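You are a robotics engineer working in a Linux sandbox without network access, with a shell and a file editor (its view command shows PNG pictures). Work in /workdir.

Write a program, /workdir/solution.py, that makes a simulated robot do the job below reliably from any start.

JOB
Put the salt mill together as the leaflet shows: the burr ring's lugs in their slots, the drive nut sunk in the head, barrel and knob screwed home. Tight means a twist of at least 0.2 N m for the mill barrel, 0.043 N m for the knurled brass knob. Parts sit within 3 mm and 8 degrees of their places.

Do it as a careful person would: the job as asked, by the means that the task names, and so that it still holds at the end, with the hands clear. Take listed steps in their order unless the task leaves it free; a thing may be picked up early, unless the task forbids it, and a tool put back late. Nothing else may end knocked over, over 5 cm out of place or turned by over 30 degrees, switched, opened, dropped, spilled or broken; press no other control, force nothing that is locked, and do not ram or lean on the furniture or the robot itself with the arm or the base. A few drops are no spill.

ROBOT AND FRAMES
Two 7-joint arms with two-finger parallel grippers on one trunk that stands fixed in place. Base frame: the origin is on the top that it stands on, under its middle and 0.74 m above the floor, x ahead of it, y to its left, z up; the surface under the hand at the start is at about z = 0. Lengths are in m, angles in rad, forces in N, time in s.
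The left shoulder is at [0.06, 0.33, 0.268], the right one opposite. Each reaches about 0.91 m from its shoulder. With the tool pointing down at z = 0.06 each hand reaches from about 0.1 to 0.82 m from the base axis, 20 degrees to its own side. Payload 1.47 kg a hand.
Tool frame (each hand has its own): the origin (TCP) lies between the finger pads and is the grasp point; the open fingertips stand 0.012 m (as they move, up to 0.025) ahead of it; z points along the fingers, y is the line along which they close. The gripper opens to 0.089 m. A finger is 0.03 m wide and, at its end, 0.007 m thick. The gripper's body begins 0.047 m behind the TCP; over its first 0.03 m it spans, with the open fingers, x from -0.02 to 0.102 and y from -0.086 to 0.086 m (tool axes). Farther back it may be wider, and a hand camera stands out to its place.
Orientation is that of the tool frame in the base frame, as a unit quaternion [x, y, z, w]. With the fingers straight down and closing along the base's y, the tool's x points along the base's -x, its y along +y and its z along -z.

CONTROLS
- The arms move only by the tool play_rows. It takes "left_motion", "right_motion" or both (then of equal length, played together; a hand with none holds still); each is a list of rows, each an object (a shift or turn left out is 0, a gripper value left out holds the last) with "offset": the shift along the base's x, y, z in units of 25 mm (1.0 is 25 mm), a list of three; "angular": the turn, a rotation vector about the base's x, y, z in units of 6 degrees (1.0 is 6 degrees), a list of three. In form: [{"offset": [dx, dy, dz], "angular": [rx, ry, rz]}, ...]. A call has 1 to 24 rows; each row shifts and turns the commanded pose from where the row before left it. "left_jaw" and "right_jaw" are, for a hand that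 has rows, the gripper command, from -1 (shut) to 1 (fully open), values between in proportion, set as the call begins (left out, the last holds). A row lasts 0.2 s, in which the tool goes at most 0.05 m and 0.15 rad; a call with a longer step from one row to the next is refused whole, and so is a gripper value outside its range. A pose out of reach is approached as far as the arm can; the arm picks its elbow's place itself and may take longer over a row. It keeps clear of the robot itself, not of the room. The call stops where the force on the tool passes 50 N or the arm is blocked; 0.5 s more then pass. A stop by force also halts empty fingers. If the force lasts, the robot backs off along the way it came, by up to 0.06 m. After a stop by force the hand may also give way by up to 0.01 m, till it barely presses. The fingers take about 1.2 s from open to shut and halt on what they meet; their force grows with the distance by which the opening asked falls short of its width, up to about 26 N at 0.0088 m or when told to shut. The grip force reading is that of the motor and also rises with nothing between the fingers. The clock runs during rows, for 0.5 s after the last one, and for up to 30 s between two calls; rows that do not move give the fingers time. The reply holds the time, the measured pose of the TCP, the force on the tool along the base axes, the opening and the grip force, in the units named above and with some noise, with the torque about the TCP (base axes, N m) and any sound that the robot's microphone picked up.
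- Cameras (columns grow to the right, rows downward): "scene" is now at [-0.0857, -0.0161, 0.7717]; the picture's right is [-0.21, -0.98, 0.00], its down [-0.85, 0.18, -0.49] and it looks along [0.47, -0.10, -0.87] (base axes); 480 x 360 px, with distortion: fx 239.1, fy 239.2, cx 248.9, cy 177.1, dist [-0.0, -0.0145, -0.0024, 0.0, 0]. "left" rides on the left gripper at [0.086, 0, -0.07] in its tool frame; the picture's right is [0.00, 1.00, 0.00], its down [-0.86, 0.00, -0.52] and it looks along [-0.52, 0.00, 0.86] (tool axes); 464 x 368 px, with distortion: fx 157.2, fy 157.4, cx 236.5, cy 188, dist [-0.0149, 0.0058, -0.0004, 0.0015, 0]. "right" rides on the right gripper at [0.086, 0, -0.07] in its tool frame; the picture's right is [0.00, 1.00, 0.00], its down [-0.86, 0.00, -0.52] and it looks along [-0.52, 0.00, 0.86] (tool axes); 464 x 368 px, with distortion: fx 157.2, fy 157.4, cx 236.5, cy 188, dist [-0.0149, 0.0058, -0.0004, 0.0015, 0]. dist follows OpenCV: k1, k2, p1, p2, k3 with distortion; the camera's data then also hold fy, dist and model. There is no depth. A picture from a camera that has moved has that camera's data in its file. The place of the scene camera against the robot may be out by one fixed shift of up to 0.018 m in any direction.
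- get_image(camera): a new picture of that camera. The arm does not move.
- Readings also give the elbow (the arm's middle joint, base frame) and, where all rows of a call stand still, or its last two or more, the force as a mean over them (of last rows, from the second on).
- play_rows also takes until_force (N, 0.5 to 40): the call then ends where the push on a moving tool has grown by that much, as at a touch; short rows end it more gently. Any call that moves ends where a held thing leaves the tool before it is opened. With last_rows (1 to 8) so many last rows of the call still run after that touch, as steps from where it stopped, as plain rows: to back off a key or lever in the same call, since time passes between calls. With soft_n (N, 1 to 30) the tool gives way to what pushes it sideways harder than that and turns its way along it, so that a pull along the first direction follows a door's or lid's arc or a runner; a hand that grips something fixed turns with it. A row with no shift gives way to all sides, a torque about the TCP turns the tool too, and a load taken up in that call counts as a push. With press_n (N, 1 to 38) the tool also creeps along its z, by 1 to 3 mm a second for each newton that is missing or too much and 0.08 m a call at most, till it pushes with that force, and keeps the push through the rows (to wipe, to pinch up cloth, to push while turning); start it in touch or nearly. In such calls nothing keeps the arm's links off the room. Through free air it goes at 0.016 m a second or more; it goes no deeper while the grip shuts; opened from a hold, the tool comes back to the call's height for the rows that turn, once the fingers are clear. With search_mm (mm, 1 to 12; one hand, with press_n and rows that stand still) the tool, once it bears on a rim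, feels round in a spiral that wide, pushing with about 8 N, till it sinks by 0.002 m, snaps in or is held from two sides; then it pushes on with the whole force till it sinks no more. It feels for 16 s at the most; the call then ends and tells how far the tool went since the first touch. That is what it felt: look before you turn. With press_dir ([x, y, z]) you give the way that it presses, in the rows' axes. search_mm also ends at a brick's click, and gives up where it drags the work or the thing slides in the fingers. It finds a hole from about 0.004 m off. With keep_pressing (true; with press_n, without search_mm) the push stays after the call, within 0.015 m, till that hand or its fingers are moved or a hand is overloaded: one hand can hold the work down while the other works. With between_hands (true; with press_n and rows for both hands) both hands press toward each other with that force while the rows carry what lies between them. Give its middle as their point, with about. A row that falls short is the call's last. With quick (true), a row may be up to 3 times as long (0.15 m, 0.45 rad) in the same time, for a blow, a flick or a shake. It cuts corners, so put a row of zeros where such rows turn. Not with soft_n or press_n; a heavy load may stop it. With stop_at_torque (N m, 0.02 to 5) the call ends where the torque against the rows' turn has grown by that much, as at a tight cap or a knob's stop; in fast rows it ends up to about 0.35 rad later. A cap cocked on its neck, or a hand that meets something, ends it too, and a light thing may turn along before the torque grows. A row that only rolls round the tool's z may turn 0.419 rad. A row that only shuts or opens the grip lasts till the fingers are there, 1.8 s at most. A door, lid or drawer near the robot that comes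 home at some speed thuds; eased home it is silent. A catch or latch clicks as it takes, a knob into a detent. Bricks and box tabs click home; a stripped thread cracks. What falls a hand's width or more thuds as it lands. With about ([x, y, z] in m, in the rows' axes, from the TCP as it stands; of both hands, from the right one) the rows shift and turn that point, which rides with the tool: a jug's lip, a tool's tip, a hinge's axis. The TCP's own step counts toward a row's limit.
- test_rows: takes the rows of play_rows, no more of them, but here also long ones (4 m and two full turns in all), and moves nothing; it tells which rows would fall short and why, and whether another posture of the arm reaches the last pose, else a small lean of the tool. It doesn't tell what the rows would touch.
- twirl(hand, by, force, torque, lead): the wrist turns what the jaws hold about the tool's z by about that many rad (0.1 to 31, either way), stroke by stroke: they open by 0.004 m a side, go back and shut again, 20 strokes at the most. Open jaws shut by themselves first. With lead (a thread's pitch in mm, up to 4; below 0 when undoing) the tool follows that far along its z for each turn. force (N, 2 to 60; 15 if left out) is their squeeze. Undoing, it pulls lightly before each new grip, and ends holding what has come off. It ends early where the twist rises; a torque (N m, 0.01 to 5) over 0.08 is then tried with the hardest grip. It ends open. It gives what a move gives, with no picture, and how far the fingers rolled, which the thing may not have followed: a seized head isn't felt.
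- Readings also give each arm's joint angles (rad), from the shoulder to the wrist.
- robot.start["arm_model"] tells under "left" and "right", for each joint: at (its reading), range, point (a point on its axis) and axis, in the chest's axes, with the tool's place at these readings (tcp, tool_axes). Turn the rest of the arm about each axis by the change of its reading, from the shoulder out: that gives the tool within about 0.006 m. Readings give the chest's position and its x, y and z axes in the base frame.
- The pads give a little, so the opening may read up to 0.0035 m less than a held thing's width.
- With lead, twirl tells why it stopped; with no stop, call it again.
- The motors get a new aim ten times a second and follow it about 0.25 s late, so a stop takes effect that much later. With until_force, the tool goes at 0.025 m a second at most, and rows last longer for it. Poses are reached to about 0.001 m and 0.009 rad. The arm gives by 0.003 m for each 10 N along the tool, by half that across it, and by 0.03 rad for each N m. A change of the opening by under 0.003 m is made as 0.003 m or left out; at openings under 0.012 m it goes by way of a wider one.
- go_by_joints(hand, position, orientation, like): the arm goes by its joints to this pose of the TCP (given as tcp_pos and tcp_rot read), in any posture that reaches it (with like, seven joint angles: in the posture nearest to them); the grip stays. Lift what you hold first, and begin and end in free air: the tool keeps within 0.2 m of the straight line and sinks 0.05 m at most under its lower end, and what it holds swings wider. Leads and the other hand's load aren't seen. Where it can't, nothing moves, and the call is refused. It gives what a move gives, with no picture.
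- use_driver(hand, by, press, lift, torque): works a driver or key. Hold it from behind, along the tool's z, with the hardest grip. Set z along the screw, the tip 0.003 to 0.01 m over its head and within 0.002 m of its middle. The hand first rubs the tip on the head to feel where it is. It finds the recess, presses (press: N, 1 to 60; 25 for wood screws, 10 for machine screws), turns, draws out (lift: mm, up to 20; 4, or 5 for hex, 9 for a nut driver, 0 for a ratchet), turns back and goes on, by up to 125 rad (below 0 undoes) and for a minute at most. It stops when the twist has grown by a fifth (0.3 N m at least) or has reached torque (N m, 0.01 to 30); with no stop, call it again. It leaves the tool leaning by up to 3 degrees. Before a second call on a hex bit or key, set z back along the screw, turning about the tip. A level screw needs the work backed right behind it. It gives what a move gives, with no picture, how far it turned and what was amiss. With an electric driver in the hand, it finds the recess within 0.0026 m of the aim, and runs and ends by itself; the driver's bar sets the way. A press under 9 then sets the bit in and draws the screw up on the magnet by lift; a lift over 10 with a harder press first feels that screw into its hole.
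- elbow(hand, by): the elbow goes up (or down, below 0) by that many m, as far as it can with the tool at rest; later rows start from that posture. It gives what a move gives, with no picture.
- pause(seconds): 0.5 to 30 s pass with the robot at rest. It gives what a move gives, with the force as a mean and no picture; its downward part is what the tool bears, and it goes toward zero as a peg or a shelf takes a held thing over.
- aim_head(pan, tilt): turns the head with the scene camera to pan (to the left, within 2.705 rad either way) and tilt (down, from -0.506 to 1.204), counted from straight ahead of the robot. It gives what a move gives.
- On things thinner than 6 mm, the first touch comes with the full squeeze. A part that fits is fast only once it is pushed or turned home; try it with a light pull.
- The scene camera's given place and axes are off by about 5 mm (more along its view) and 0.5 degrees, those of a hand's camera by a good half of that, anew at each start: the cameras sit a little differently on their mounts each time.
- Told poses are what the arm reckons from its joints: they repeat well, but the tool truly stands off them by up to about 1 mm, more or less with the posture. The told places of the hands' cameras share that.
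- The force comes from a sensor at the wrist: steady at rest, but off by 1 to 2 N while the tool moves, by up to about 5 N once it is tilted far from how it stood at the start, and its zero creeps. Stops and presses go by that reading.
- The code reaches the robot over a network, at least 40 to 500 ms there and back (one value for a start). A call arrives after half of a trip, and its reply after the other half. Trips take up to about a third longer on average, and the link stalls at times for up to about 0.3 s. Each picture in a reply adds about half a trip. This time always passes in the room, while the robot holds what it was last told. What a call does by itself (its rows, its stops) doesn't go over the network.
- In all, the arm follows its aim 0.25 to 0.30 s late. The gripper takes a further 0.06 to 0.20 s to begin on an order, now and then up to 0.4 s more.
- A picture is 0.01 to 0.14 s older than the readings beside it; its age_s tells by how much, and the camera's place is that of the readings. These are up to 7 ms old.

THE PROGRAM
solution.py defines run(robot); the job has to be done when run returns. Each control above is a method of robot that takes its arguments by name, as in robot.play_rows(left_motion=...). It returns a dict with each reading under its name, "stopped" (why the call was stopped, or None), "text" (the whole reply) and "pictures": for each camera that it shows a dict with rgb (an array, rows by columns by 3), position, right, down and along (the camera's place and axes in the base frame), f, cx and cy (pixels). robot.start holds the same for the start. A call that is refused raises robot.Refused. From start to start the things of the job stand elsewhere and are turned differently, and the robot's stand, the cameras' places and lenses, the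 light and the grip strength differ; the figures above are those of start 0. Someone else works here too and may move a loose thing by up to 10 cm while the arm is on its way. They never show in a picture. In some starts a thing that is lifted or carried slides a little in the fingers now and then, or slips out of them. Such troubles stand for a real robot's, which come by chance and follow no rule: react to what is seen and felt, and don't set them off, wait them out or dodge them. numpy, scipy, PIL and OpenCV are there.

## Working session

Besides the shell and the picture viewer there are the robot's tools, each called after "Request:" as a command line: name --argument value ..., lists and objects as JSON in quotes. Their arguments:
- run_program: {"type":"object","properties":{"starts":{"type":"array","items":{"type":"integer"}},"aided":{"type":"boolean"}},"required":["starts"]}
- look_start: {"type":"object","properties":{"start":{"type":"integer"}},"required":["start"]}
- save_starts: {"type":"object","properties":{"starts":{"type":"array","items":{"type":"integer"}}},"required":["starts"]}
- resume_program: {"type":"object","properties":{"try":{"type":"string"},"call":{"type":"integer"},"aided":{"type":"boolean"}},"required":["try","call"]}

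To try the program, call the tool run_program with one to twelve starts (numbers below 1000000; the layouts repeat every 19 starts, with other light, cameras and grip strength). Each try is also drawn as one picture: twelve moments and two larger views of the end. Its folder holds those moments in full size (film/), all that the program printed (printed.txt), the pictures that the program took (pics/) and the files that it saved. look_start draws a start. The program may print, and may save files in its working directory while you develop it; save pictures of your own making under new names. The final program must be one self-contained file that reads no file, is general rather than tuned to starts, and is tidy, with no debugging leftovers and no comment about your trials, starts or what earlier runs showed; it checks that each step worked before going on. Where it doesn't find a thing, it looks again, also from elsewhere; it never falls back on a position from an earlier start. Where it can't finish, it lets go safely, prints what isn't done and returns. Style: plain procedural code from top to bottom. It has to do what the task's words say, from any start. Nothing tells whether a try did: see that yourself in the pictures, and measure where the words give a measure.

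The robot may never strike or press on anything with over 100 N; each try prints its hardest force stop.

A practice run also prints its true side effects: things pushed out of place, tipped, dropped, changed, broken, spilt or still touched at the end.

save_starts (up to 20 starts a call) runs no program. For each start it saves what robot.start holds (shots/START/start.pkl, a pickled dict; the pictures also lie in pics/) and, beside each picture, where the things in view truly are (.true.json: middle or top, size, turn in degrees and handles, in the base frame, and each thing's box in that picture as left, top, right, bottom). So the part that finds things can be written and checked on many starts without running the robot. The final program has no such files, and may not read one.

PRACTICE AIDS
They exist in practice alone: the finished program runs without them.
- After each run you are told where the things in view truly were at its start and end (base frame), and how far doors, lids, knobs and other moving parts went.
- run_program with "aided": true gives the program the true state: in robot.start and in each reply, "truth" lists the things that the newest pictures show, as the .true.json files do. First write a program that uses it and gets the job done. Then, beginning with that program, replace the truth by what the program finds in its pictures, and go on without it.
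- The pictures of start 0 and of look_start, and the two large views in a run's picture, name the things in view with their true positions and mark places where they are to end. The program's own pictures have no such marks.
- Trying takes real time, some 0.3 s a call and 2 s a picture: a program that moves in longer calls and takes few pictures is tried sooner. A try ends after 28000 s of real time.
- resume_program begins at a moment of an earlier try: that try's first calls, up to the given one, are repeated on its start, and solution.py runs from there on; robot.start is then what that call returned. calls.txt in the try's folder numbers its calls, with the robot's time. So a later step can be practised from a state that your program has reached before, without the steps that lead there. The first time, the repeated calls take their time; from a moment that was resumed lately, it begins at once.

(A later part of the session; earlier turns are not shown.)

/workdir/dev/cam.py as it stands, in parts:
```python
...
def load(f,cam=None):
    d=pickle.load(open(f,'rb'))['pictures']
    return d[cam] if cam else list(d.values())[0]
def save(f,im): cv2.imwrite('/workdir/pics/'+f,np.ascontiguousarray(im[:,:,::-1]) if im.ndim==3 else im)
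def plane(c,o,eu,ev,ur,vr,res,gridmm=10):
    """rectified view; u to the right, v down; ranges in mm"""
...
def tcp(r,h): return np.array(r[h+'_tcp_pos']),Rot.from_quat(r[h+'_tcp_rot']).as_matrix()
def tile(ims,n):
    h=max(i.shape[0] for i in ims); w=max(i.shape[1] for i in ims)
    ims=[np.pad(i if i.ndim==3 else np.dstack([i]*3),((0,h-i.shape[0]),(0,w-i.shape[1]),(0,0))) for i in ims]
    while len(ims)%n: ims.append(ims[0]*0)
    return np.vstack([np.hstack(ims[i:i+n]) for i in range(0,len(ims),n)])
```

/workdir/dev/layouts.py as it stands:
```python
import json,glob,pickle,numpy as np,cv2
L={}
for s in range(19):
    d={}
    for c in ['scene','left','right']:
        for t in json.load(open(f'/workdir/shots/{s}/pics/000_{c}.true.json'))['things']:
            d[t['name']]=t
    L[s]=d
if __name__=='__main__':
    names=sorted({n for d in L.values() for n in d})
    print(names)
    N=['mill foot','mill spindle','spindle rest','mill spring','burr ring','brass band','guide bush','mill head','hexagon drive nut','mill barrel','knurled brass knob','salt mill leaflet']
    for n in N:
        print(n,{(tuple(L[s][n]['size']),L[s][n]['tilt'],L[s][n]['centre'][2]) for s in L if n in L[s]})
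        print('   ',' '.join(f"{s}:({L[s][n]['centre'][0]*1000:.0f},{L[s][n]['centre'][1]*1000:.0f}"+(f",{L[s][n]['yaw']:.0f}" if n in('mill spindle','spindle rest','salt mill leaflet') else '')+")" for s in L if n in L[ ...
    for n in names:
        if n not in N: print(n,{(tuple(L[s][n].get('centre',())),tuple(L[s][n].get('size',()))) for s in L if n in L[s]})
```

View /workdir/pics/v.png

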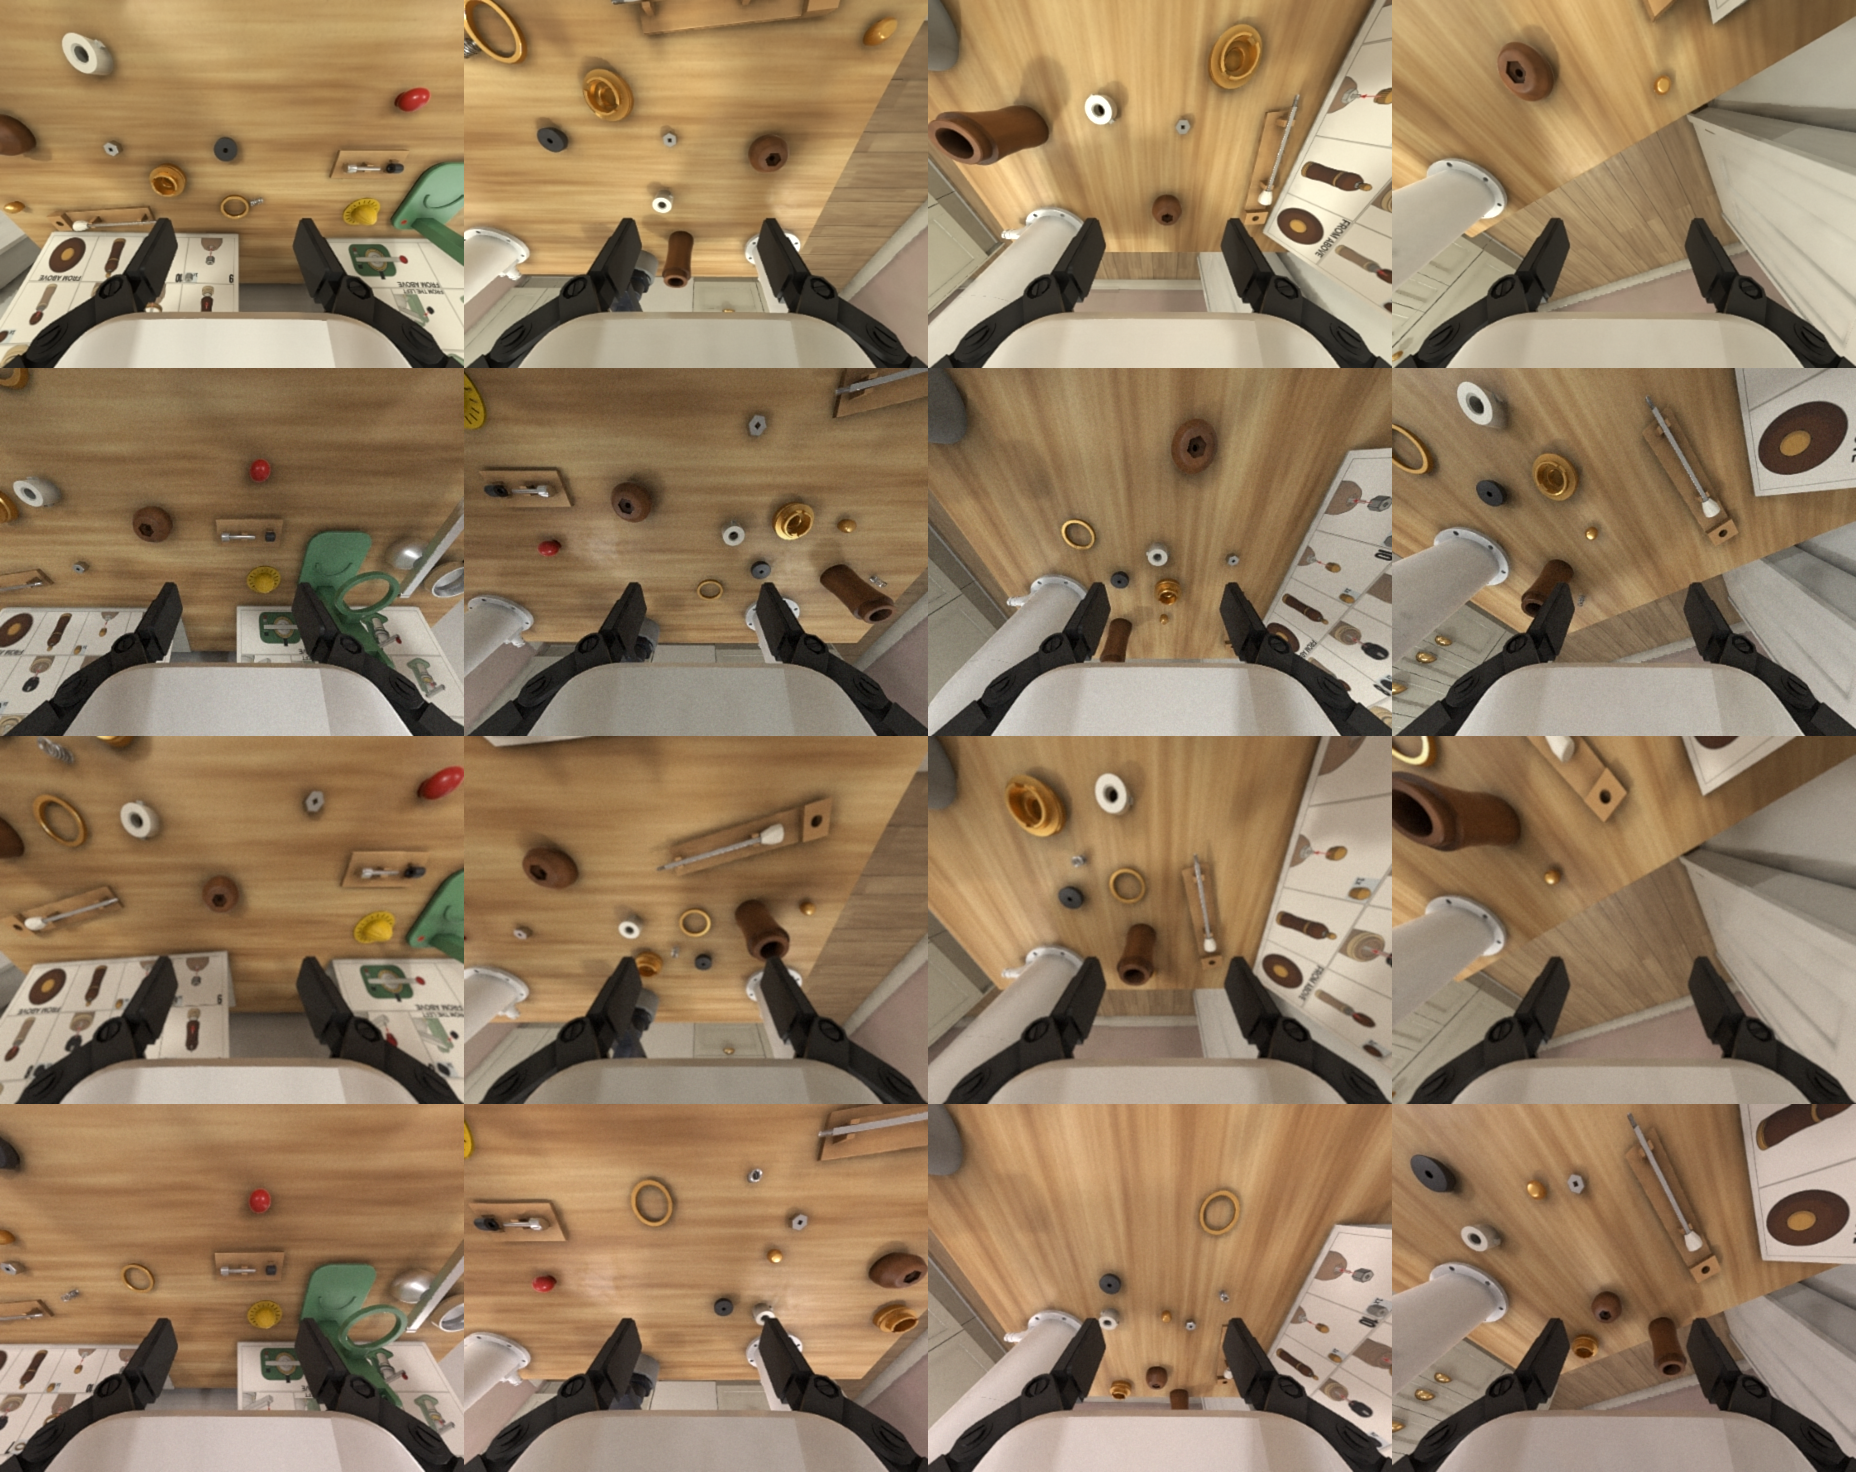

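View /workdir/pics/v2.png

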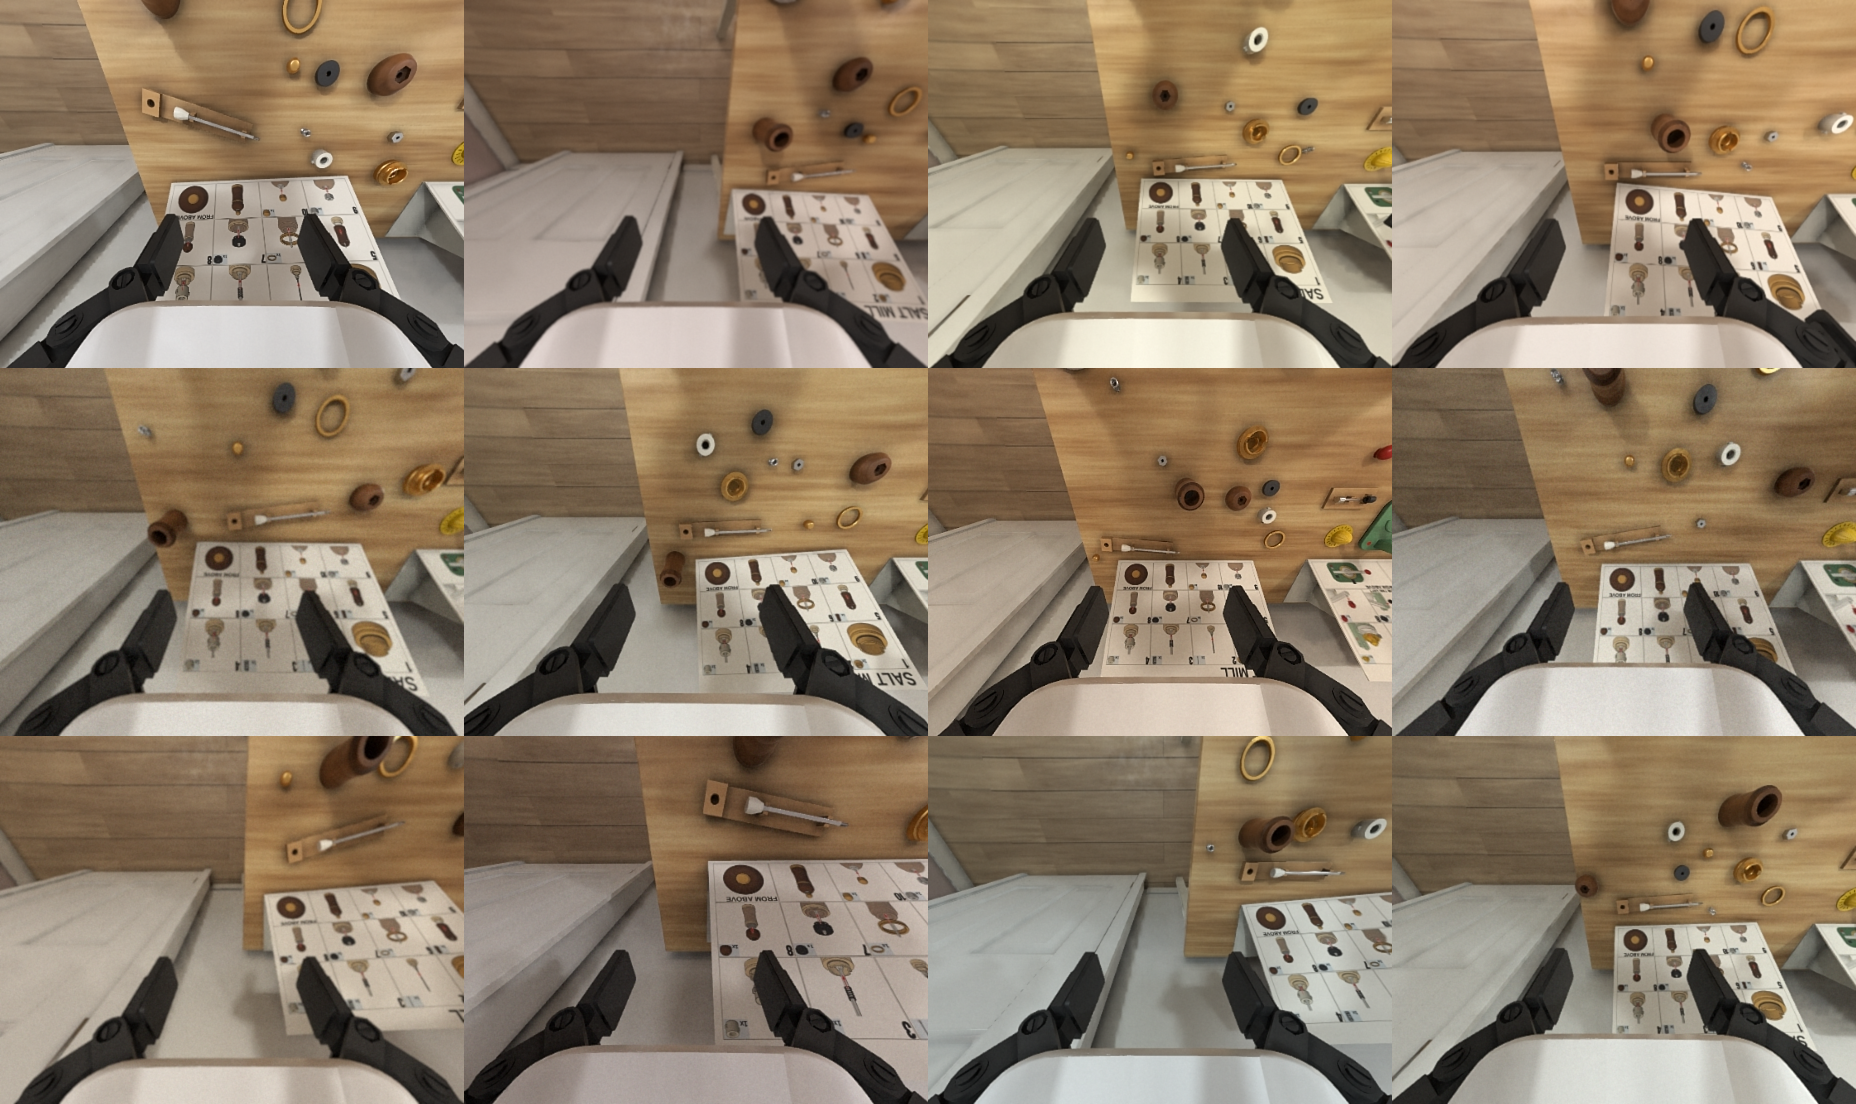

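```bash
cd /workdir && python3 - <<'E'
import sys; sys.path.insert(0,'dev')
from cam import *
np.set_printoptions(precision=3,suppress=True,linewidth=200)
for s in range(0,19,2):
    d=pickle.load(open(f'shots/{s}/start.pkl','rb'))
    for h in ('right',):
        c=d['pictures'][h]; p,R=tcp(d,h)
        print(s,h,R.T@(c['position']-p)*1000,R.T@c['along'],R.T@c['right'],c['dist'],np.array(d['right_tcp_pos']),np.array(d['left_tcp_pos']))
for s in range(19):
    d=pickle.load(open(f'shots/{s}/start.pkl','rb')); print(s,d['left_joint angles'],d['right_joint angles'],d['arm_model']['right']['point'][0],d['chest position'])
E
python3 dev/layouts.py | sed -n 2,26p | cut -c1-420
```

```text
0 right [ 86.3  -1.5 -69.9] [-0.517  0.     0.856] [-0.001  1.    -0.001] [-0.015  0.006 -0.     0.002  0.   ] [ 0.43  -0.171  0.264] [0.362 0.15  0.314]
2 right [ 84.698   1.069 -69.9  ] [-0.518 -0.     0.856] [-0.001  1.     0.   ] [-0.015  0.006 -0.     0.002  0.   ] [ 0.378 -0.266  0.349] [0.446 0.123 0.252]
4 right [ 87.6     1.96  -69.904] [-0.517  0.     0.856] [0.001 1.    0.   ] [-0.015  0.006 -0.     0.002  0.   ] [ 0.419 -0.195  0.3  ] [0.436 0.156 0.245]
6 right [ 85.    0.6 -69.7] [-0.517 -0.     0.856] [-0.001  1.     0.   ] [-0.015  0.006 -0.     0.002  0.   ] [ 0.354 -0.167  0.346] [0.362 0.149 0.317]
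8 right [ 87.6  -0.4 -69.6] [-0.517  0.001  0.856] [ 0.     1.    -0.001] [-0.015  0.006 -0.     0.002  0.   ] [ 0.43  -0.431  0.326] [0.519 0.021 0.293]
10 right [ 85.1  -1.3 -69.8] [-0.518 -0.     0.856] [-0.001  1.    -0.   ] [-0.015  0.006 -0.     0.002  0.   ] [ 0.451 -0.475  0.318] [ 0.387 -0.062  0.31 ]
12 right [ 84.84   -1.16  -69.733] [-0.517 -0.     0.856] [0.001 1.    0.001] [-0.015  0.006 -0.     0.002  0.   ] [ 0.419 -0.485  0.254] [0.389 0.039 0.33 ]
14 right [ 88.3   0.7 -69.4] [-0.518  0.001  0.856] [-0.001  1.    -0.001] [-0.015  0.006 -0.     0.002  0.   ] [ 0.363 -0.464  0.268] [ 0.386 -0.063  0.289]
16 right [ 87.4   1.3 -69.8] [-0.516  0.     0.857] [0.001 1.    0.001] [-0.015  0.006 -0.     0.002  0.   ] [ 0.069 -0.73   0.351] [ 0.455 -0.086  0.249]
18 right [ 86.203  -1.607 -69.794] [-0.517  0.     0.856] [0.001 1.    0.   ] [-0.015  0.006 -0.     0.002  0.   ] [ 0.366 -0.283  0.317] [0.463 0.016 0.341]
0 [1.073, -0.487, -0.424, 2.211, -0.197, 1.382, -2.41] [1.44, -0.424, -0.895, 2.182, -0.346, 1.253, -2.44] [0.06, -0.33, 0.0] [0.0001, -0.0, 0.268]
1 [0.525, 0.222, 0.232, 1.662, -0.052, 1.264, -2.372] [-0.944, -0.571, 0.351, 2.238, 0.188, 1.45, 2.471] [0.06, -0.33, 0.0] [-0.0001, 0.0, 0.2679]
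2 [0.707, -0.12, -0.204, 2.101, -0.026, 1.157, -2.627] [1.286, -0.78, -0.7, 2.147, -0.471, 1.635, -2.429] [0.06, -0.33, 0.0] [0.0, -0.0003, 0.268]
3 [0.22, 0.316, 0.457, 1.51, -0.141, 1.349, -2.452] [1.265, -0.78, -0.766, 2.314, -0.513, 1.463, -2.417] [0.06, -0.33, 0.0] [0.0, -0.0001, 0.268]
4 [0.686, -0.199, -0.234, 2.199, -0.052, 1.136, -2.665] [1.426, -0.541, -0.848, 2.14, -0.405, 1.396, -2.414] [0.06, -0.33, 0.0] [0.0002, -0.0, 0.2678]
5 [0.539, 0.094, 0.117, 1.641, -0.01, 1.41, -2.482] [1.255, -0.817, -0.712, 2.238, -0.497, 1.58, -2.426] [0.06, -0.33, 0.0] [0.0, 0.0, 0.268]
6 [1.073, -0.482, -0.422, 2.199, -0.192, 1.391, -2.412] [1.098, -0.543, -0.435, 2.149, -0.22, 1.494, -2.405] [0.06, -0.33, 0.0] [0.0001, 0.0, 0.268]
7 [0.616, 0.213, 0.126, 1.679, -0.028, 1.251, -2.395] [-0.826, -0.6, 0.466, 2.318, 0.26, 1.381, 2.658] [0.06, -0.33, 0.0] [-0.0002, 0.0001, 0.2681]
8 [0.265, 0.278, 0.389, 1.527, -0.106, 1.358, -2.477] [-1.196, -0.471, 0.738, 2.075, 0.314, 1.435, 2.583] [0.06, -0.33, 0.0] [-0.0001, -0.0001, 0.268]
9 [1.072, -0.461, -0.419, 2.208, -0.185, 1.361, -2.412] [1.719, -0.485, -1.489, 1.955, -0.51, 1.269, -2.737] [0.06, -0.33, 0.0] [0.0, -0.0, 0.2681]
10 [0.784, 0.108, 0.099, 1.677, -0.01, 1.358, -2.257] [-1.201, -0.298, 0.731, 2.002, 0.202, 1.368, 2.608] [0.06, -0.33, 0.0] [0.0001, -0.0, 0.2679]
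11 [0.698, -0.159, -0.218, 2.133, -0.037, 1.166, -2.644] [1.243, -0.812, -0.695, 2.217, -0.485, 1.6, -2.438] [0.06, -0.33, 0.0] [-0.0001, 0.0001, 0.268]
12 [0.695, -0.134, 0.026, 1.894, 0.003, 1.382, -2.421] [-1.22, -0.38, 0.716, 2.246, 0.264, 1.204, 2.505] [0.06, -0.33, 0.0] [0.0, 0.0001, 0.2681]
13 [0.421, 0.086, 0.237, 1.688, -0.019, 1.372, -2.48] [-0.836, -0.585, 0.456, 2.278, 0.25, 1.407, 2.653] [0.06, -0.33, 0.0] [0.0, 0.0, 0.268]
14 [0.791, 0.11, 0.093, 1.733, -0.01, 1.299, -2.257] [-1.143, -0.62, 0.585, 2.381, 0.337, 1.311, 2.403] [0.06, -0.33, 0.0] [0.0, 0.0, 0.268]
15 [0.761, 0.059, 0.087, 1.724, -0.005, 1.358, -2.29] [-1.025, -0.422, 0.38, 2.152, 0.155, 1.384, 2.438] [0.06, -0.33, 0.0] [-0.0001, 0.0002, 0.2679]
16 [0.621, 0.351, 0.234, 1.536, -0.084, 1.265, -2.276] [-1.531, -0.262, -0.016, 1.962, -0.003, 1.442, 1.595] [0.06, -0.33, 0.0] [0.0, 0.0002, 0.268]
17 [0.482, 0.157, 0.223, 1.756, -0.037, 1.232, -2.428] [-1.176, -0.408, 0.585, 2.11, 0.223, 1.382, 2.468] [0.06, -0.33, 0.0] [0.0001, -0.0001, 0.2679]
18 [0.485, 0.115, 0.192, 1.583, -0.023, 1.447, -2.463] [1.234, -0.864, -0.703, 2.274, -0.518, 1.595, -2.426] [0.06, -0.33, 0.0] [0.0, -0.0001, 0.2678]
mill foot {((0.058, 0.058, 0.03), 0, 0.015)}
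    0:(500,178) 1:(97,-150) 2:(374,-38) 3:(383,-47) 4:(362,189) 5:(341,-196) 6:(232,19) 7:(296,-307) 8:(135,-49) 9:(442,61) 10:(361,-184) 11:(373,15) 12:(284,76) 13:(296,-269) 14:(212,-254) 15:(271,-120) 16:(163,-543) 17:(163,-255) 18:(379,173)
mill spindle {((0.02, 0.02, 0.163), 90, 0.027)}
    0:(396,-207,-107) 1:(441,-146,-82) 2:(461,-154,-85) 3:(455,-166,-90) 4:(434,-72,-83) 5:(440,-178,-87) 6:(482,-205,-95) 7:(455,-381,-80) 8:(352,-178,-75) 9:(435,-169,-99) 10:(451,-149,-90) 11:(459,-163,-86) 12:(416,-293,-89) 13:(444,-101,-88) 14:(333,-287,-96) 15:(427,-122,-78) 16:(436,-364,-85) 17:(447,-194,-93) 18:(398,-105,-86)
spindle rest {((0.205, 0.04, 0.028), 0, 0.014)}
    0:(384,-246,-107) 1:(446,-186,-82) 2:(464,-195,-85) 3:(455,-207,-90) 4:(439,-113,-83) 5:(442,-219,-87) 6:(478,-246,-95) 7:(462,-421,-80) 8:(363,-218,-75) 9:(428,-210,-99) 10:(451,-190,-90) 11:(462,-204,-86) 12:(416,-334,-89) 13:(445,-142,-88) 14:(329,-328,-96) 15:(435,-162,-78) 17:(445,-235,-93) 18:(401,-145,-86)
mill spring {((0.011, 0.011, 0.024), 90, 0.006), ((0.011, 0.011, 0.024), 0, 0.012)}
    0:(410,-37) 1:(296,-196) 2:(421,120) 3:(443,25) 4:(285,-361) 5:(294,-121) 6:(145,-257) 7:(171,-517) 10:(402,-376) 11:(482,-43) 12:(362,-195) 13:(486,-264) 14:(441,-315) 15:(427,-354) 16:(395,-227) 17:(343,-32) 18:(288,-361)
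burr ring {((0.041, 0.032, 0.028), 0, 0.014)}
    0:(464,8) 1:(336,106) 2:(206,-91) 3:(348,166) 4:(183,-63) 5:(267,-261) 6:(386,98) 7:(278,-212) 8:(232,-39) 9:(333,-43) 10:(368,-62) 11:(293,-177) 12:(206,36) 13:(326,63) 14:(401,-167) 15:(364,-322) 16:(181,-279) 17:(233,-311) 18:(202,-145)
brass band {((0.053, 0.053, 0.008), 0, 0.004)}
    0:(236,-80) 1:(274,-22) 2:(436,78) 3:(209,-48) 4:(263,-27) 5:(412,100) 6:(460,152) 7:(141,-179) 8:(233,-149) 9:(368,175) 10:(262,-313) 11:(441,113) 12:(309,-57) 13:(393,177) 14:(368,-51) 15:(307,-214) 16:(366,-95) 17:(193,-82) 18:(461,31)
guide bush {((0.035, 0.035, 0.018), 0, 0.009)}
    0:(316,-23) 1:(333,-110) 2:(317,64) 3:(206,-124) 4:(242,-118) 5:(232,-157) 6:(320,88) 7:(200,-274) 8:(143,-164) 9:(272,67) 10:(367,166) 11:(379,-146) 12:(254,-203) 13:(223,-209) 14:(478,129) 15:(410,15) 16:(196,-202) 17:(427,173) 18:(465,109)
mill head {((0.056, 0.056, 0.037), 0, 0.019)}
    0:(319,84) 1:(227,-170) 2:(297,-264) 3:(174,-252) 4:(397,85) 5:(306,81) 6:(344,14) 7:(327,-56) 8:(330,56) 9:(294,-134) 10:(240,20) 11:(413,-382) 12:(276,-363) 13:(360,-87) 14:(143,4) 15:(286,76) 16:(268,-477) 17:(428,-57) 18:(189,-244)
hexagon drive nut {((0.019, 0.022, 0.014), 0, 0.007)}
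    0:(420,150) 1:(458,224) 2:(317,-114) 3:(375,55) 4:(211,68) 5:(299,-68) 6:(264,-172) 7:(417,-228) 8:(214,174) 9:(338,19) 10:(332,21) 11:(296,78) 12:(317,-222) 13:(217,-42) 14:(377,41) 15:(431,146) 16:(343,-299) 17:(330,-92) 18:(327,72)
mill barrel {((0.056, 0.056, 0.097), 0, 0.049)}
    0:(216,-285) 1:(335,-320) 2:(85,-116) 3:(359,-178) 4:(456,-340) 5:(541,-342) 6:(327,-114) 7:(176,-436) 8:(247,-248) 9:(347,-245) 10:(376,-286) 11:(256,-58) 12:(148,-188) 13:(392,-301) 14:(229,-54) 15:(183,-154) 16:(332,-587) 17:(342,-289) 18:(416,-348)
knurled brass knob {((0.021, 0.021, 0.02), 0, 0.01)}
    0:(304,-81) 1:(353,-58) 2:(436,-359) 3:(250,-221) 4:(310,-194) 5:(428,2) 6:(518,-377) 7:(288,-401) 8:(263,-339) 9:(249,-213) 10:(234,-157) 11:(334,-92) 12:(276,-292) 13:(395,70) 14:(328,-173) 15:(339,-51) 16:(293,-277) 17:(232,-143) 18:(290,-131)
salt mill leaflet {((0.42, 0.193, 0.265), 0, 0.133)}
    0:(616,-119,-87) 1:(610,-175,-93) 2:(608,-125,-91) 3:(610,-85,-96) 4:(606,-85,-90) 5:(615,-66,-85) 7:(634,-268,-90) 8:(567,-141,-85) 9:(598,-93,-89) 10:(616,-52,-85) 11:(627,-101,-88) 12:(579,-246,-91) 13:(612,-155,-92) 14:(617,-182,-86) 15:(596,-77,-88) 16:(633,-320,-90) 17:(591,-78,-89) 18:(614,-113,-91)
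ball knob {((0.25, 0.31, 0.015), (0.028, 0.028, 0.03)), ((0.25, 0.11, 0.015), (0.028, 0.028, 0.03)), ((0.25, 0.26, 0.015), (0.028, 0.028, 0.03))}
```

```bash
cd /workdir
cat > dev/kin.py <<'E'
import numpy as np,cv2,pickle
M=pickle.load(open('/workdir/shots/0/start.pkl','rb'))['arm_model']
DOWN=np.diag([-1.,1.,-1.]); UP=np.array([0,0,1.])
def rv(v): return cv2.Rodrigues(np.asarray(v,float))[0]
def tool(yaw,tilt=0): return rv([0,0,np.radians(yaw)])@DOWN@rv([0,-np.radians(tilt),0])
A={h:{k:np.array(v,float) for k,v in M[h].items()} for h in M}
def fk(h,q):
    m=A[h]; R=np.eye(3); t=np.array([0,0,.268]); P=[];X=[]
    for p,a,d in zip(m['point'],m['axis'],q-m['at']):
        P.append(R@p+t); X.append(R@a); R=R@rv(a*d); t=P[-1]-R@p
    return R@m['tcp']+t,R@m['tool_axes'].T,np.array(P),np.array(X)
def ik(h,p,R,q=None):
    m=A[h]; s=m['axis'][0][2]
    if q is None:
        w=p-R[:,2]*.2-m['point'][0]; az=np.arctan2(w[1],w[0]); yaw=np.arctan2(-R[0,1],R[1,1])
        q=np.array([s*az,0,0,2,0,1.2,s*((az-yaw)%(2*np.pi)-np.pi)])
    q=np.array(q,float)
    for i in range(60):
        t,T,P,X=fk(h,q); e=np.r_[p-t,.2*cv2.Rodrigues(R@T.T)[0].ravel()]
        if e@e<1e-8: return q
        J=np.c_[np.cross(X,t-P),.2*X].T; J[:,2]=0
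        d=J.T@np.linalg.solve(J@J.T+1e-4*np.eye(6),e); q=np.clip(q+d*min(1,.4/abs(d).max()),*m['range'].T)
if __name__=='__main__':
    np.set_printoptions(precision=2,suppress=True,linewidth=200)
    print(fk('right',np.zeros(7))[2])
    for xy in [(.2,.087),(.25,0),(.3,-.05),(.35,.05),(.22,-.12),(.33,-.18),(.4,-.05)]:
        az=np.degrees(np.arctan2(xy[1]-.33,xy[0]-.06))
        for dy in (-30,0,30):
            for tilt in (75,):
                R=tool(az+dy,tilt); q=ik('left',np.r_[xy,.125],R)
                print(xy,dy,tilt,R[:,2],q, None if q is None else fk('left',q)[2][[3,4,6]].ravel())
    for r in (.11,.13,.15,.17,.2,.7,.72,.74):
        for tilt in (0,15,33): print(r,tilt,ik('right',np.array([.06+r,-.33,.03]),tool(180,tilt)),ik('right',np.array([.06+r,-.33,.26]),tool(180,tilt)))
E
python3 dev/kin.py
```

```text
[[ 0.06 -0.33  0.27]
 [ 0.06 -0.33  0.27]
 [ 0.06 -0.33  0.56]
 [ 0.11 -0.33  0.56]
 [ 0.04 -0.33  0.9 ]
 [ 0.04 -0.33  0.9 ]
 [-0.04 -0.33  1.  ]]
(0.2, 0.087) -30 75 [-0.   -0.97 -0.26] None None
(0.2, 0.087) 0 75 [ 0.48 -0.84 -0.26] None None
(0.2, 0.087) 30 75 [ 0.84 -0.48 -0.26] None None
(0.25, 0) -30 75 [-0.   -0.97 -0.26] [ 0.58 -0.08  0.    2.93  2.06  1.16  0.27] [0.08 0.31 0.56 0.23 0.22 0.26 0.25 0.14 0.16]
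(0.25, 0) 0 75 [ 0.48 -0.84 -0.26] None None
(0.25, 0) 30 75 [ 0.84 -0.48 -0.26] [ 1.52 -0.08  0.    2.93 -2.06  1.16 -0.27] [0.06 0.3  0.56 0.07 0.13 0.26 0.12 0.07 0.16]
(0.3, -0.05) -30 75 [ 0.04 -0.97 -0.26] [0.66 0.08 0.   2.72 2.16 1.1  0.29] [0.12 0.28 0.56 0.27 0.17 0.26 0.29 0.09 0.16]
(0.3, -0.05) 0 75 [ 0.52 -0.82 -0.26] None None
(0.3, -0.05) 30 75 [ 0.86 -0.45 -0.26] [ 1.36  0.08  0.    2.72 -2.16  1.1  -0.29] [0.08 0.26 0.56 0.12 0.07 0.26 0.17 0.02 0.16]
(0.35, 0.05) -30 75 [ 0.27 -0.93 -0.26] [ 0.34 -0.03  0.    2.86  2.1   1.14  0.28] [0.1  0.32 0.56 0.27 0.26 0.26 0.31 0.19 0.16]
(0.35, 0.05) 0 75 [ 0.69 -0.67 -0.26] None None
(0.35, 0.05) 30 75 [ 0.94 -0.23 -0.26] [ 1.19 -0.03  0.    2.86 -2.1   1.14 -0.28] [0.08 0.29 0.56 0.14 0.12 0.26 0.21 0.09 0.16]
(0.22, -0.12) -30 75 [-0.17 -0.95 -0.26] [0.91 0.14 0.   2.63 2.19 1.08 0.31] [0.12 0.26 0.55 0.24 0.1  0.26 0.25 0.02 0.16]
(0.22, -0.12) 0 75 [ 0.32 -0.91 -0.26] None None
(0.22, -0.12) 30 75 [ 0.74 -0.63 -0.26] [ 1.54  0.14  0.    2.63 -2.19  1.08 -0.31] [ 0.06  0.24  0.55  0.07  0.04  0.26  0.11 -0.03  0.16]
(0.33, -0.18) -30 75 [-0.04 -0.97 -0.26] [0.86 0.36 0.   2.29 2.23 0.98 0.39] [ 0.16  0.21  0.52  0.31  0.04  0.26  0.34 -0.04  0.16]
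(0.33, -0.18) 0 75 [ 0.45 -0.85 -0.26] None None
(0.33, -0.18) 30 75 [ 0.82 -0.51 -0.26] [ 1.31  0.36  0.    2.29 -2.23  0.98 -0.39] [ 0.1   0.18  0.52  0.16 -0.04  0.26  0.21 -0.1   0.16]
(0.4, -0.05) -30 75 [ 0.2  -0.95 -0.26] [0.56 0.22 0.   2.52 2.21 1.05 0.33] [0.16 0.27 0.54 0.33 0.16 0.26 0.37 0.09 0.16]
(0.4, -0.05) 0 75 [ 0.64 -0.72 -0.26] None None
(0.4, -0.05) 30 75 [ 0.92 -0.3  -0.26] [ 1.12  0.22  0.    2.52 -2.21  1.05 -0.33] [ 0.11  0.23  0.54  0.2   0.04  0.26  0.26 -0.    0.16]
0.11 0 None [-0.   -1.44  0.    2.8   0.    1.79 -0.  ]
0.11 15 None [-0.   -1.13  0.    2.7  -0.    1.83 -0.  ]
0.11 33 [-0.   -0.25  0.    3.   -0.    0.97 -0.  ] [-0.   -0.79  0.    2.59 -0.    1.91 -0.  ]
0.13 0 None [-0.   -1.35  0.    2.79  0.    1.71 -0.  ]
0.13 15 None [-0.   -1.04  0.    2.67 -0.    1.77 -0.  ]
0.13 33 [-0.   -0.18  0.    2.93 -0.    0.97 -0.  ] [-0.   -0.71  0.    2.55 -0.    1.88 -0.  ]
0.15 0 None [-0.   -1.26  0.    2.77  0.    1.63 -0.  ]
0.15 15 [-0.   -0.49  0.    3.13 -0.    0.76 -0.  ] [-0.   -0.95  0.    2.64 -0.    1.72 -0.  ]
0.15 33 [-0.   -0.12  0.    2.87 -0.    0.97 -0.  ] [-0.   -0.63  0.    2.5  -0.    1.84 -0.  ]
0.17 0 None [-0.   -1.17  0.    2.74  0.    1.56 -0.  ]
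0.17 15 [-0.   -0.39  0.    3.07 -0.    0.73 -0.  ] [-0.   -0.87  0.    2.6  -0.    1.67 -0.  ]
0.17 33 [-0.   -0.06  0.    2.8  -0.    0.98 -0.  ] [-0.   -0.55  0.    2.45 -0.    1.82 -0.  ]
0.2 0 None [-0.   -1.03  0.    2.7   0.    1.47 -0.  ]
0.2 15 [-0.   -0.26  0.    2.96 -0.    0.7  -0.  ] [-0.   -0.75  0.    2.54 -0.    1.61 -0.  ]
0.2 33 [-0.    0.03  0.    2.7  -0.    1.   -0.  ] [-0.   -0.44  0.    2.37 -0.    1.79 -0.  ]
0.7 0 [-0.    1.08  0.    0.96 -0.    1.11 -0.  ] None
0.7 15 None None
0.7 33 None None
0.72 0 [-0.    1.25  0.    0.64 -0.    1.25 -0.  ] None
0.72 15 None None
0.72 33 None None
0.74 0 None None
0.74 15 None None
0.74 33 None None
```

```bash
cd /workdir && ls runs/005_start0 runs/007_start0 | tr '\n' ' '; python3 - <<'E'
import sys; sys.path.insert(0,'dev')
from cam import *
from layouts import L
import glob
N={n.split()[-1]:t for n,t in L[0].items() if n!='ball knob'}
ims=[]
for f in sorted(glob.glob('runs/005_start0/top_*.pkl')):
    n=f.split('top_')[1][:-4]; c=load(f); t=N.get(n)
    if t is None: continue
    o=np.array(t['centre']); o[2]=t['foot_top_z'][1]; print(n,np.round((c['position']-o)*1000))
    ims.append(plane(c,o,[0,-1,0],[-1,0,0],(-36,36),(-36,36),.25,0))
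save('v.png',tile(ims,5))
E
```

```text
runs/005_start0: calls.txt film film.png grip_0_open.pkl grip_0_open_r.pkl grip_0_shut.pkl grip_0_shut_r.pkl grip_1_open.pkl grip_1_open_r.pkl grip_1_shut.pkl grip_1_shut_r.pkl pics printed.txt solution.py top_band.pkl top_barrel.pkl top_bush.pkl top_foot.pkl top_head.pkl top_knob.pkl top_nut.pkl top_rest.pkl top_ring.pkl top_spindle.pkl top_spring.pkl  runs/007_start0: above_band.pkl above_barrel.pkl above_bush.pkl above_foot.pkl above_head.pkl above_knob.pkl above_nut.pkl above_ring.pkl above_spring.pkl calls.txt film film.png held_band.pkl held_barrel.pkl held_bush.pkl held_foot.pkl held_head.pkl held_knob.pkl held_nut.pkl held_ring.pkl held_spring.pkl pics printed.txt side_band.pkl side_barrel.pkl side_bush.pkl side_foot.pkl side_head.pkl side_knob.pkl side_nut.pkl side_ring.pkl side_spring.pkl solution.py under_band.pkl under_barrel.pkl under_bush.pkl under_foot.pkl under_head.pkl under_knob.pkl under_nut.pkl under_ring.pkl under_spring.pkl band [ -0.  -2. 107.]
barrel [ 30.  57. 116.]
bush [-1. -2. 97.]
foot [ 0. -3. 85.]
head [-2. -2. 78.]
knob [-1. -1. 95.]
nut [ -0.  -3. 101.]
rest [  31. -578.   94.]
ring [-0. -2. 86.]
spindle [-1. -1. 77.]
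spring [ 0. -1. 90.]
```

View /workdir/pics/v.png

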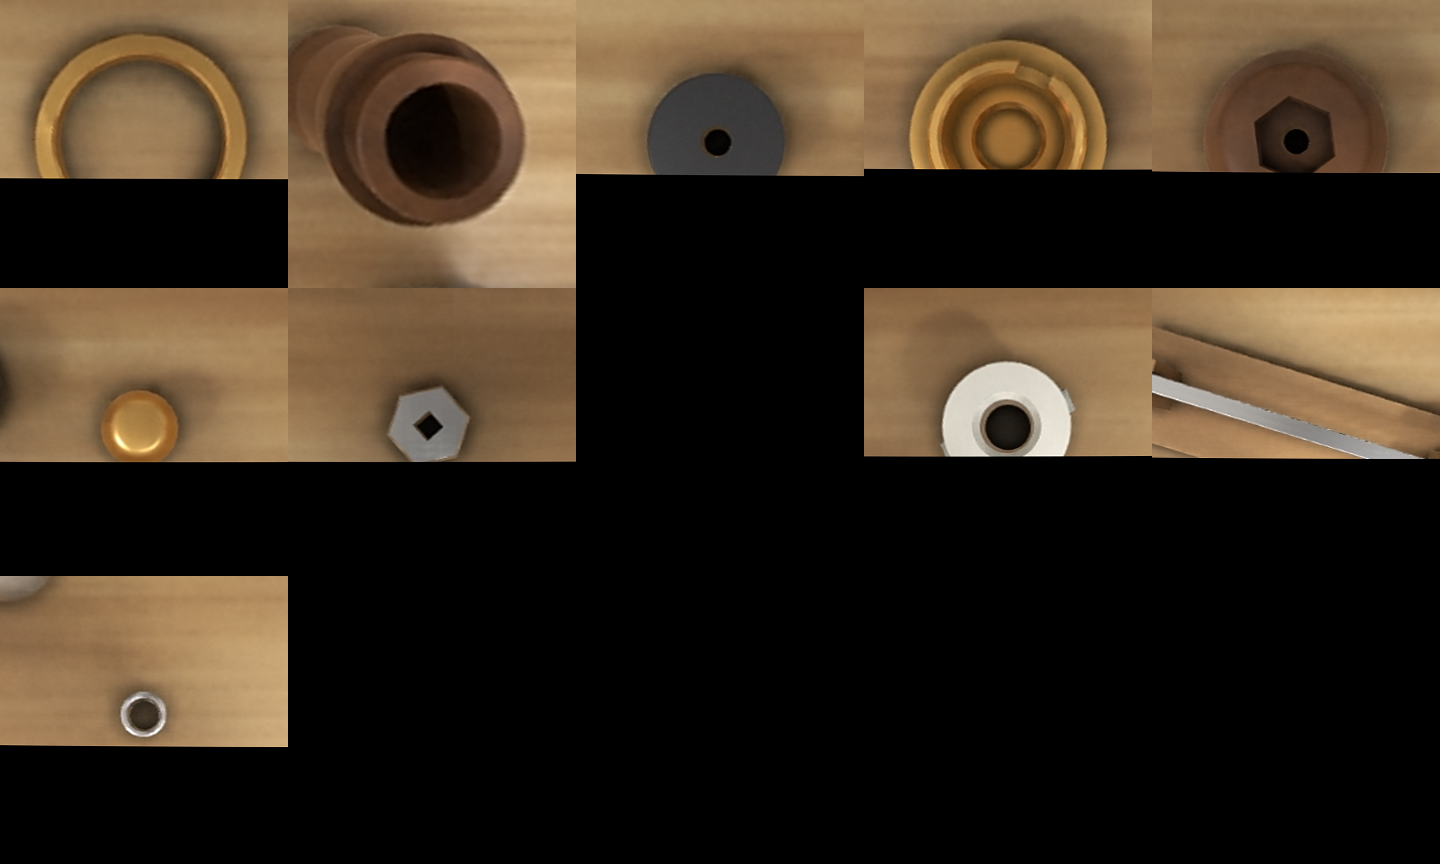

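```bash
cd /workdir && grep -n "top_" -B6 runs/005_start0/solution.py | head -30; python3 - <<'E'
import sys; sys.path.insert(0,'dev')
from cam import *
c=load('runs/005_start0/top_foot.pkl'); print(c['along'])
ims=[c['rgb'][:260,100:370]]
for n in 'foot ring spring barrel band bush head nut knob'.split():
    ims.append(load(f'runs/007_start0/held_{n}.pkl')['rgb'][60:320,100:370])
save('v.png',tile(ims,5))
E
cat dev/v4.py; sed -n '/^def run/,$p' runs/007_start0/solution.py
```

```text
43-    a=np.radians(15)
44-    z=np.array([0,-np.cos(a),np.sin(a)]); x=np.array([0,np.sin(a),np.cos(a)]); RL=np.column_stack([x,np.cross(z,x),z])
45-    RL=rz(0.6)@RL
46-    camL=np.array([0.42,0.12,0.42])
47-    names=['burr ring','mill spring','guide bush','mill head','knurled brass knob','brass band','hexagon drive nut','mill foot','mill barrel','mill spindle','spindle rest']
48-    for n in names:
49:        c=np.array(T[n]['centre']); top=T[n]['foot_top_z'][1]
50-        if n=='spindle rest': c=c+[-0.008,-0.03,0]
51-        R=DOWN@rv([0,-np.radians(15),0])
52-        if n=='mill barrel': R=rz(np.pi/2*-1.9)@R
53-        p=np.array([c[0],c[1],max(top+0.06,0.115)])-R@CAM
54:        move('right',p+[0,0,0.06],R); move('right',p,R); show('right',n); hold('right',1); snap('right','top_'+n.split()[-1]); move('right',p+[0,0,0.06],R)
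[ 0.7197  0.0031 -0.6943]
import sys,glob; sys.path.insert(0,'/workdir/dev')
from cam import *
D='runs/007_start0/'
ZT={'ring':0.02,'spring':0.017,'bush':0.012,'head':0.008,'knob':0.009,'band':0.003,'nut':0.008,'foot':0.010,'barrel':0.075}
W={'ring':25,'spring':15,'bush':22,'head':33,'knob':15,'band':32,'nut':15,'foot':33,'barrel':33}
def gam(i): return (255*(i/255.)**0.6).astype(np.uint8)
A=[];B=[]
for k,zt in ZT.items():
    r=pickle.load(open(D+f'side_{k}.pkl','rb')); c=r['pictures']['left']; p,R=tcp(r,'right'); c['rgb']=gam(c['rgb'])
    w=W[k] if k!='barrel' else 55
    A.append(plane(c,p+R[:,2]*(zt+0.024),-R[:,1],R[:,2],(-w-3,w-3),(-2*w+5,5),2*w/460,5 if w<30 else 10))
    r=pickle.load(open(D+f'under_{k}.pkl','rb')); c=r['pictures']['left']; p,R=tcp(r,'right'); c['rgb']=gam(c['rgb'])
    w=W[k]
    B.append(plane(c,p+R[:,2]*(zt+0.024),-R[:,1],R[:,0],(-w-3,w-3),(-w,w),2*w/460,5 if w<30 else 10))
save('v.png',tile(A,3)); save('v2.png',tile(B,3))
def run(robot):
    S['robot']=robot; note(robot.start)
    T=dict(S['T'])
    move('left',[0.35,0.35,0.35])
    a=np.radians(20)
    z=np.array([0,-np.cos(a),np.sin(a)]); x=np.array([0,np.sin(a),np.cos(a)]); RL=np.column_stack([x,np.cross(z,x),z])
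    RL=rz(0.5)@RL
    camL=np.array([0.36,0.14,0.40])
    d=rz(0.5)@[0,-1,0]
    goj('right',[0.35,-0.2,0.25],DOWN,[0.4,-0.3,0,2.3,0,1.2,-2.7]); show('right')
    names=['burr ring','mill spring','guide bush','mill head','knurled brass knob','brass band','hexagon drive nut','mill foot','mill barrel']
    for n in names:
        k=n.split()[-1]
        c=np.array(T[n]['centre']); top=T[n]['foot_top_z'][1]; w=min(T[n]['size'][:2])
        yaw={'ring':np.radians(114-180),'nut':np.radians(132-90-120),'barrel':-2.86,'foot':-0.5}.get(k,-1.5)
        R=rz(yaw)@DOWN
        zt={'ring':0.02,'spring':0.017,'bush':0.012,'head':0.008,'knob':0.009,'band':0.003,'nut':0.008,'foot':0.010,'barrel':0.075}[k]
        p=np.array([c[0],c[1],zt+0.024])
        goj('left',[0.3,0.45,0.35],DOWN)
        goj('right',[c[0],c[1],0.2],R,[np.arctan2(c[1]+.33,c[0]-.06),0,0,2,0,1.2,-1]); show('right',k)
        hold('right',jw(w+0.02)); show('right','open')
        move('right',p+[0,0,0.03],R); hold('right'); snap('right','above_'+k)
        if np.linalg.norm(np.array(S['T'][n]['centre'])-c)>0.003:
            c=np.array(S['T'][n]['centre']); p[:2]=c[:2]; move('right',p+[0,0,0.03],R); hold('right'); snap('right','above_'+k)
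        move('right',p,R); hold('right'); show('right','at'); print('  want',p)
        hold('right',jw(w-0.004) if k=='spring' else -1); show('right','shut')
        move('right',[c[0],c[1],0.25],R); hold('right',n=3); show('right','lifted'); snap('right','held_'+k)
        dist={'barrel':0.13,'foot':0.1,'head':0.1,'band':0.1}.get(k,0.085)
        q=camL+d*dist+[0,0,0.0 if k!='barrel' else 0.05]
        R1=rz(0.5-np.pi/2)@DOWN
        R1=rz(0.5+np.pi/2-2*np.pi)@DOWN
        goj('right',q+d*0.1,R1,[0.7,0,0,2,0,1.2,1.5]); show('right')
        goj('left',camL-RL@CAM,RL); show('left')
        move('right',q,R1); hold('right'); show('right'); snap('left','side_'+k)
        move('right',q+d*0.1,R1)
        R2=R1@rv([0,-np.radians(85),0])
        q2=camL+d*(dist+{'barrel':0.05}.get(k,0.015))
        move('right',q2+d*0.1,R2); move('right',q2,R2); hold('right'); show('right'); snap('left','under_'+k)
        move('right',q2+d*0.1,R2); move('right',q2+d*0.1,R1)
        goj('left',[0.3,0.45,0.35],DOWN)
        goj('right',[c[0],c[1],0.25],R,[np.arctan2(c[1]+.33,c[0]-.06),0,0,2,0,1.2,-1])
        move('right',p+[0,0,0.02],R); move('right',p+[0,0,0.001],R); hold('right',jw(w+0.02)); move('right',[c[0],c[1],0.2],R)
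```

View /workdir/pics/v.png

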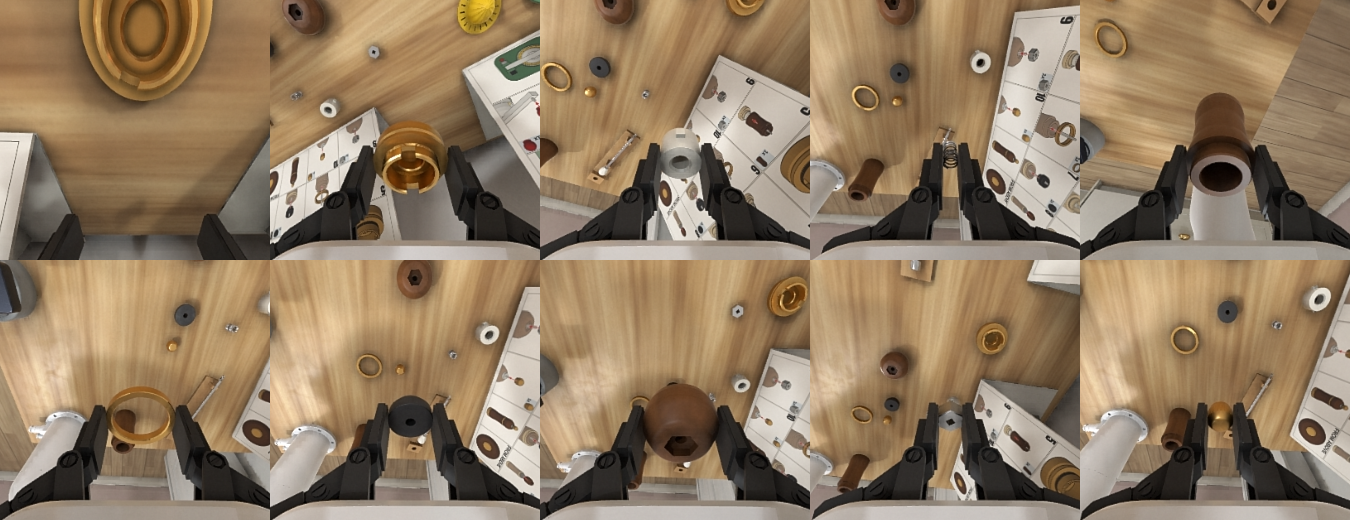

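```bash
cd /workdir && python3 dev/v4.py
```

```text
(no output)
```

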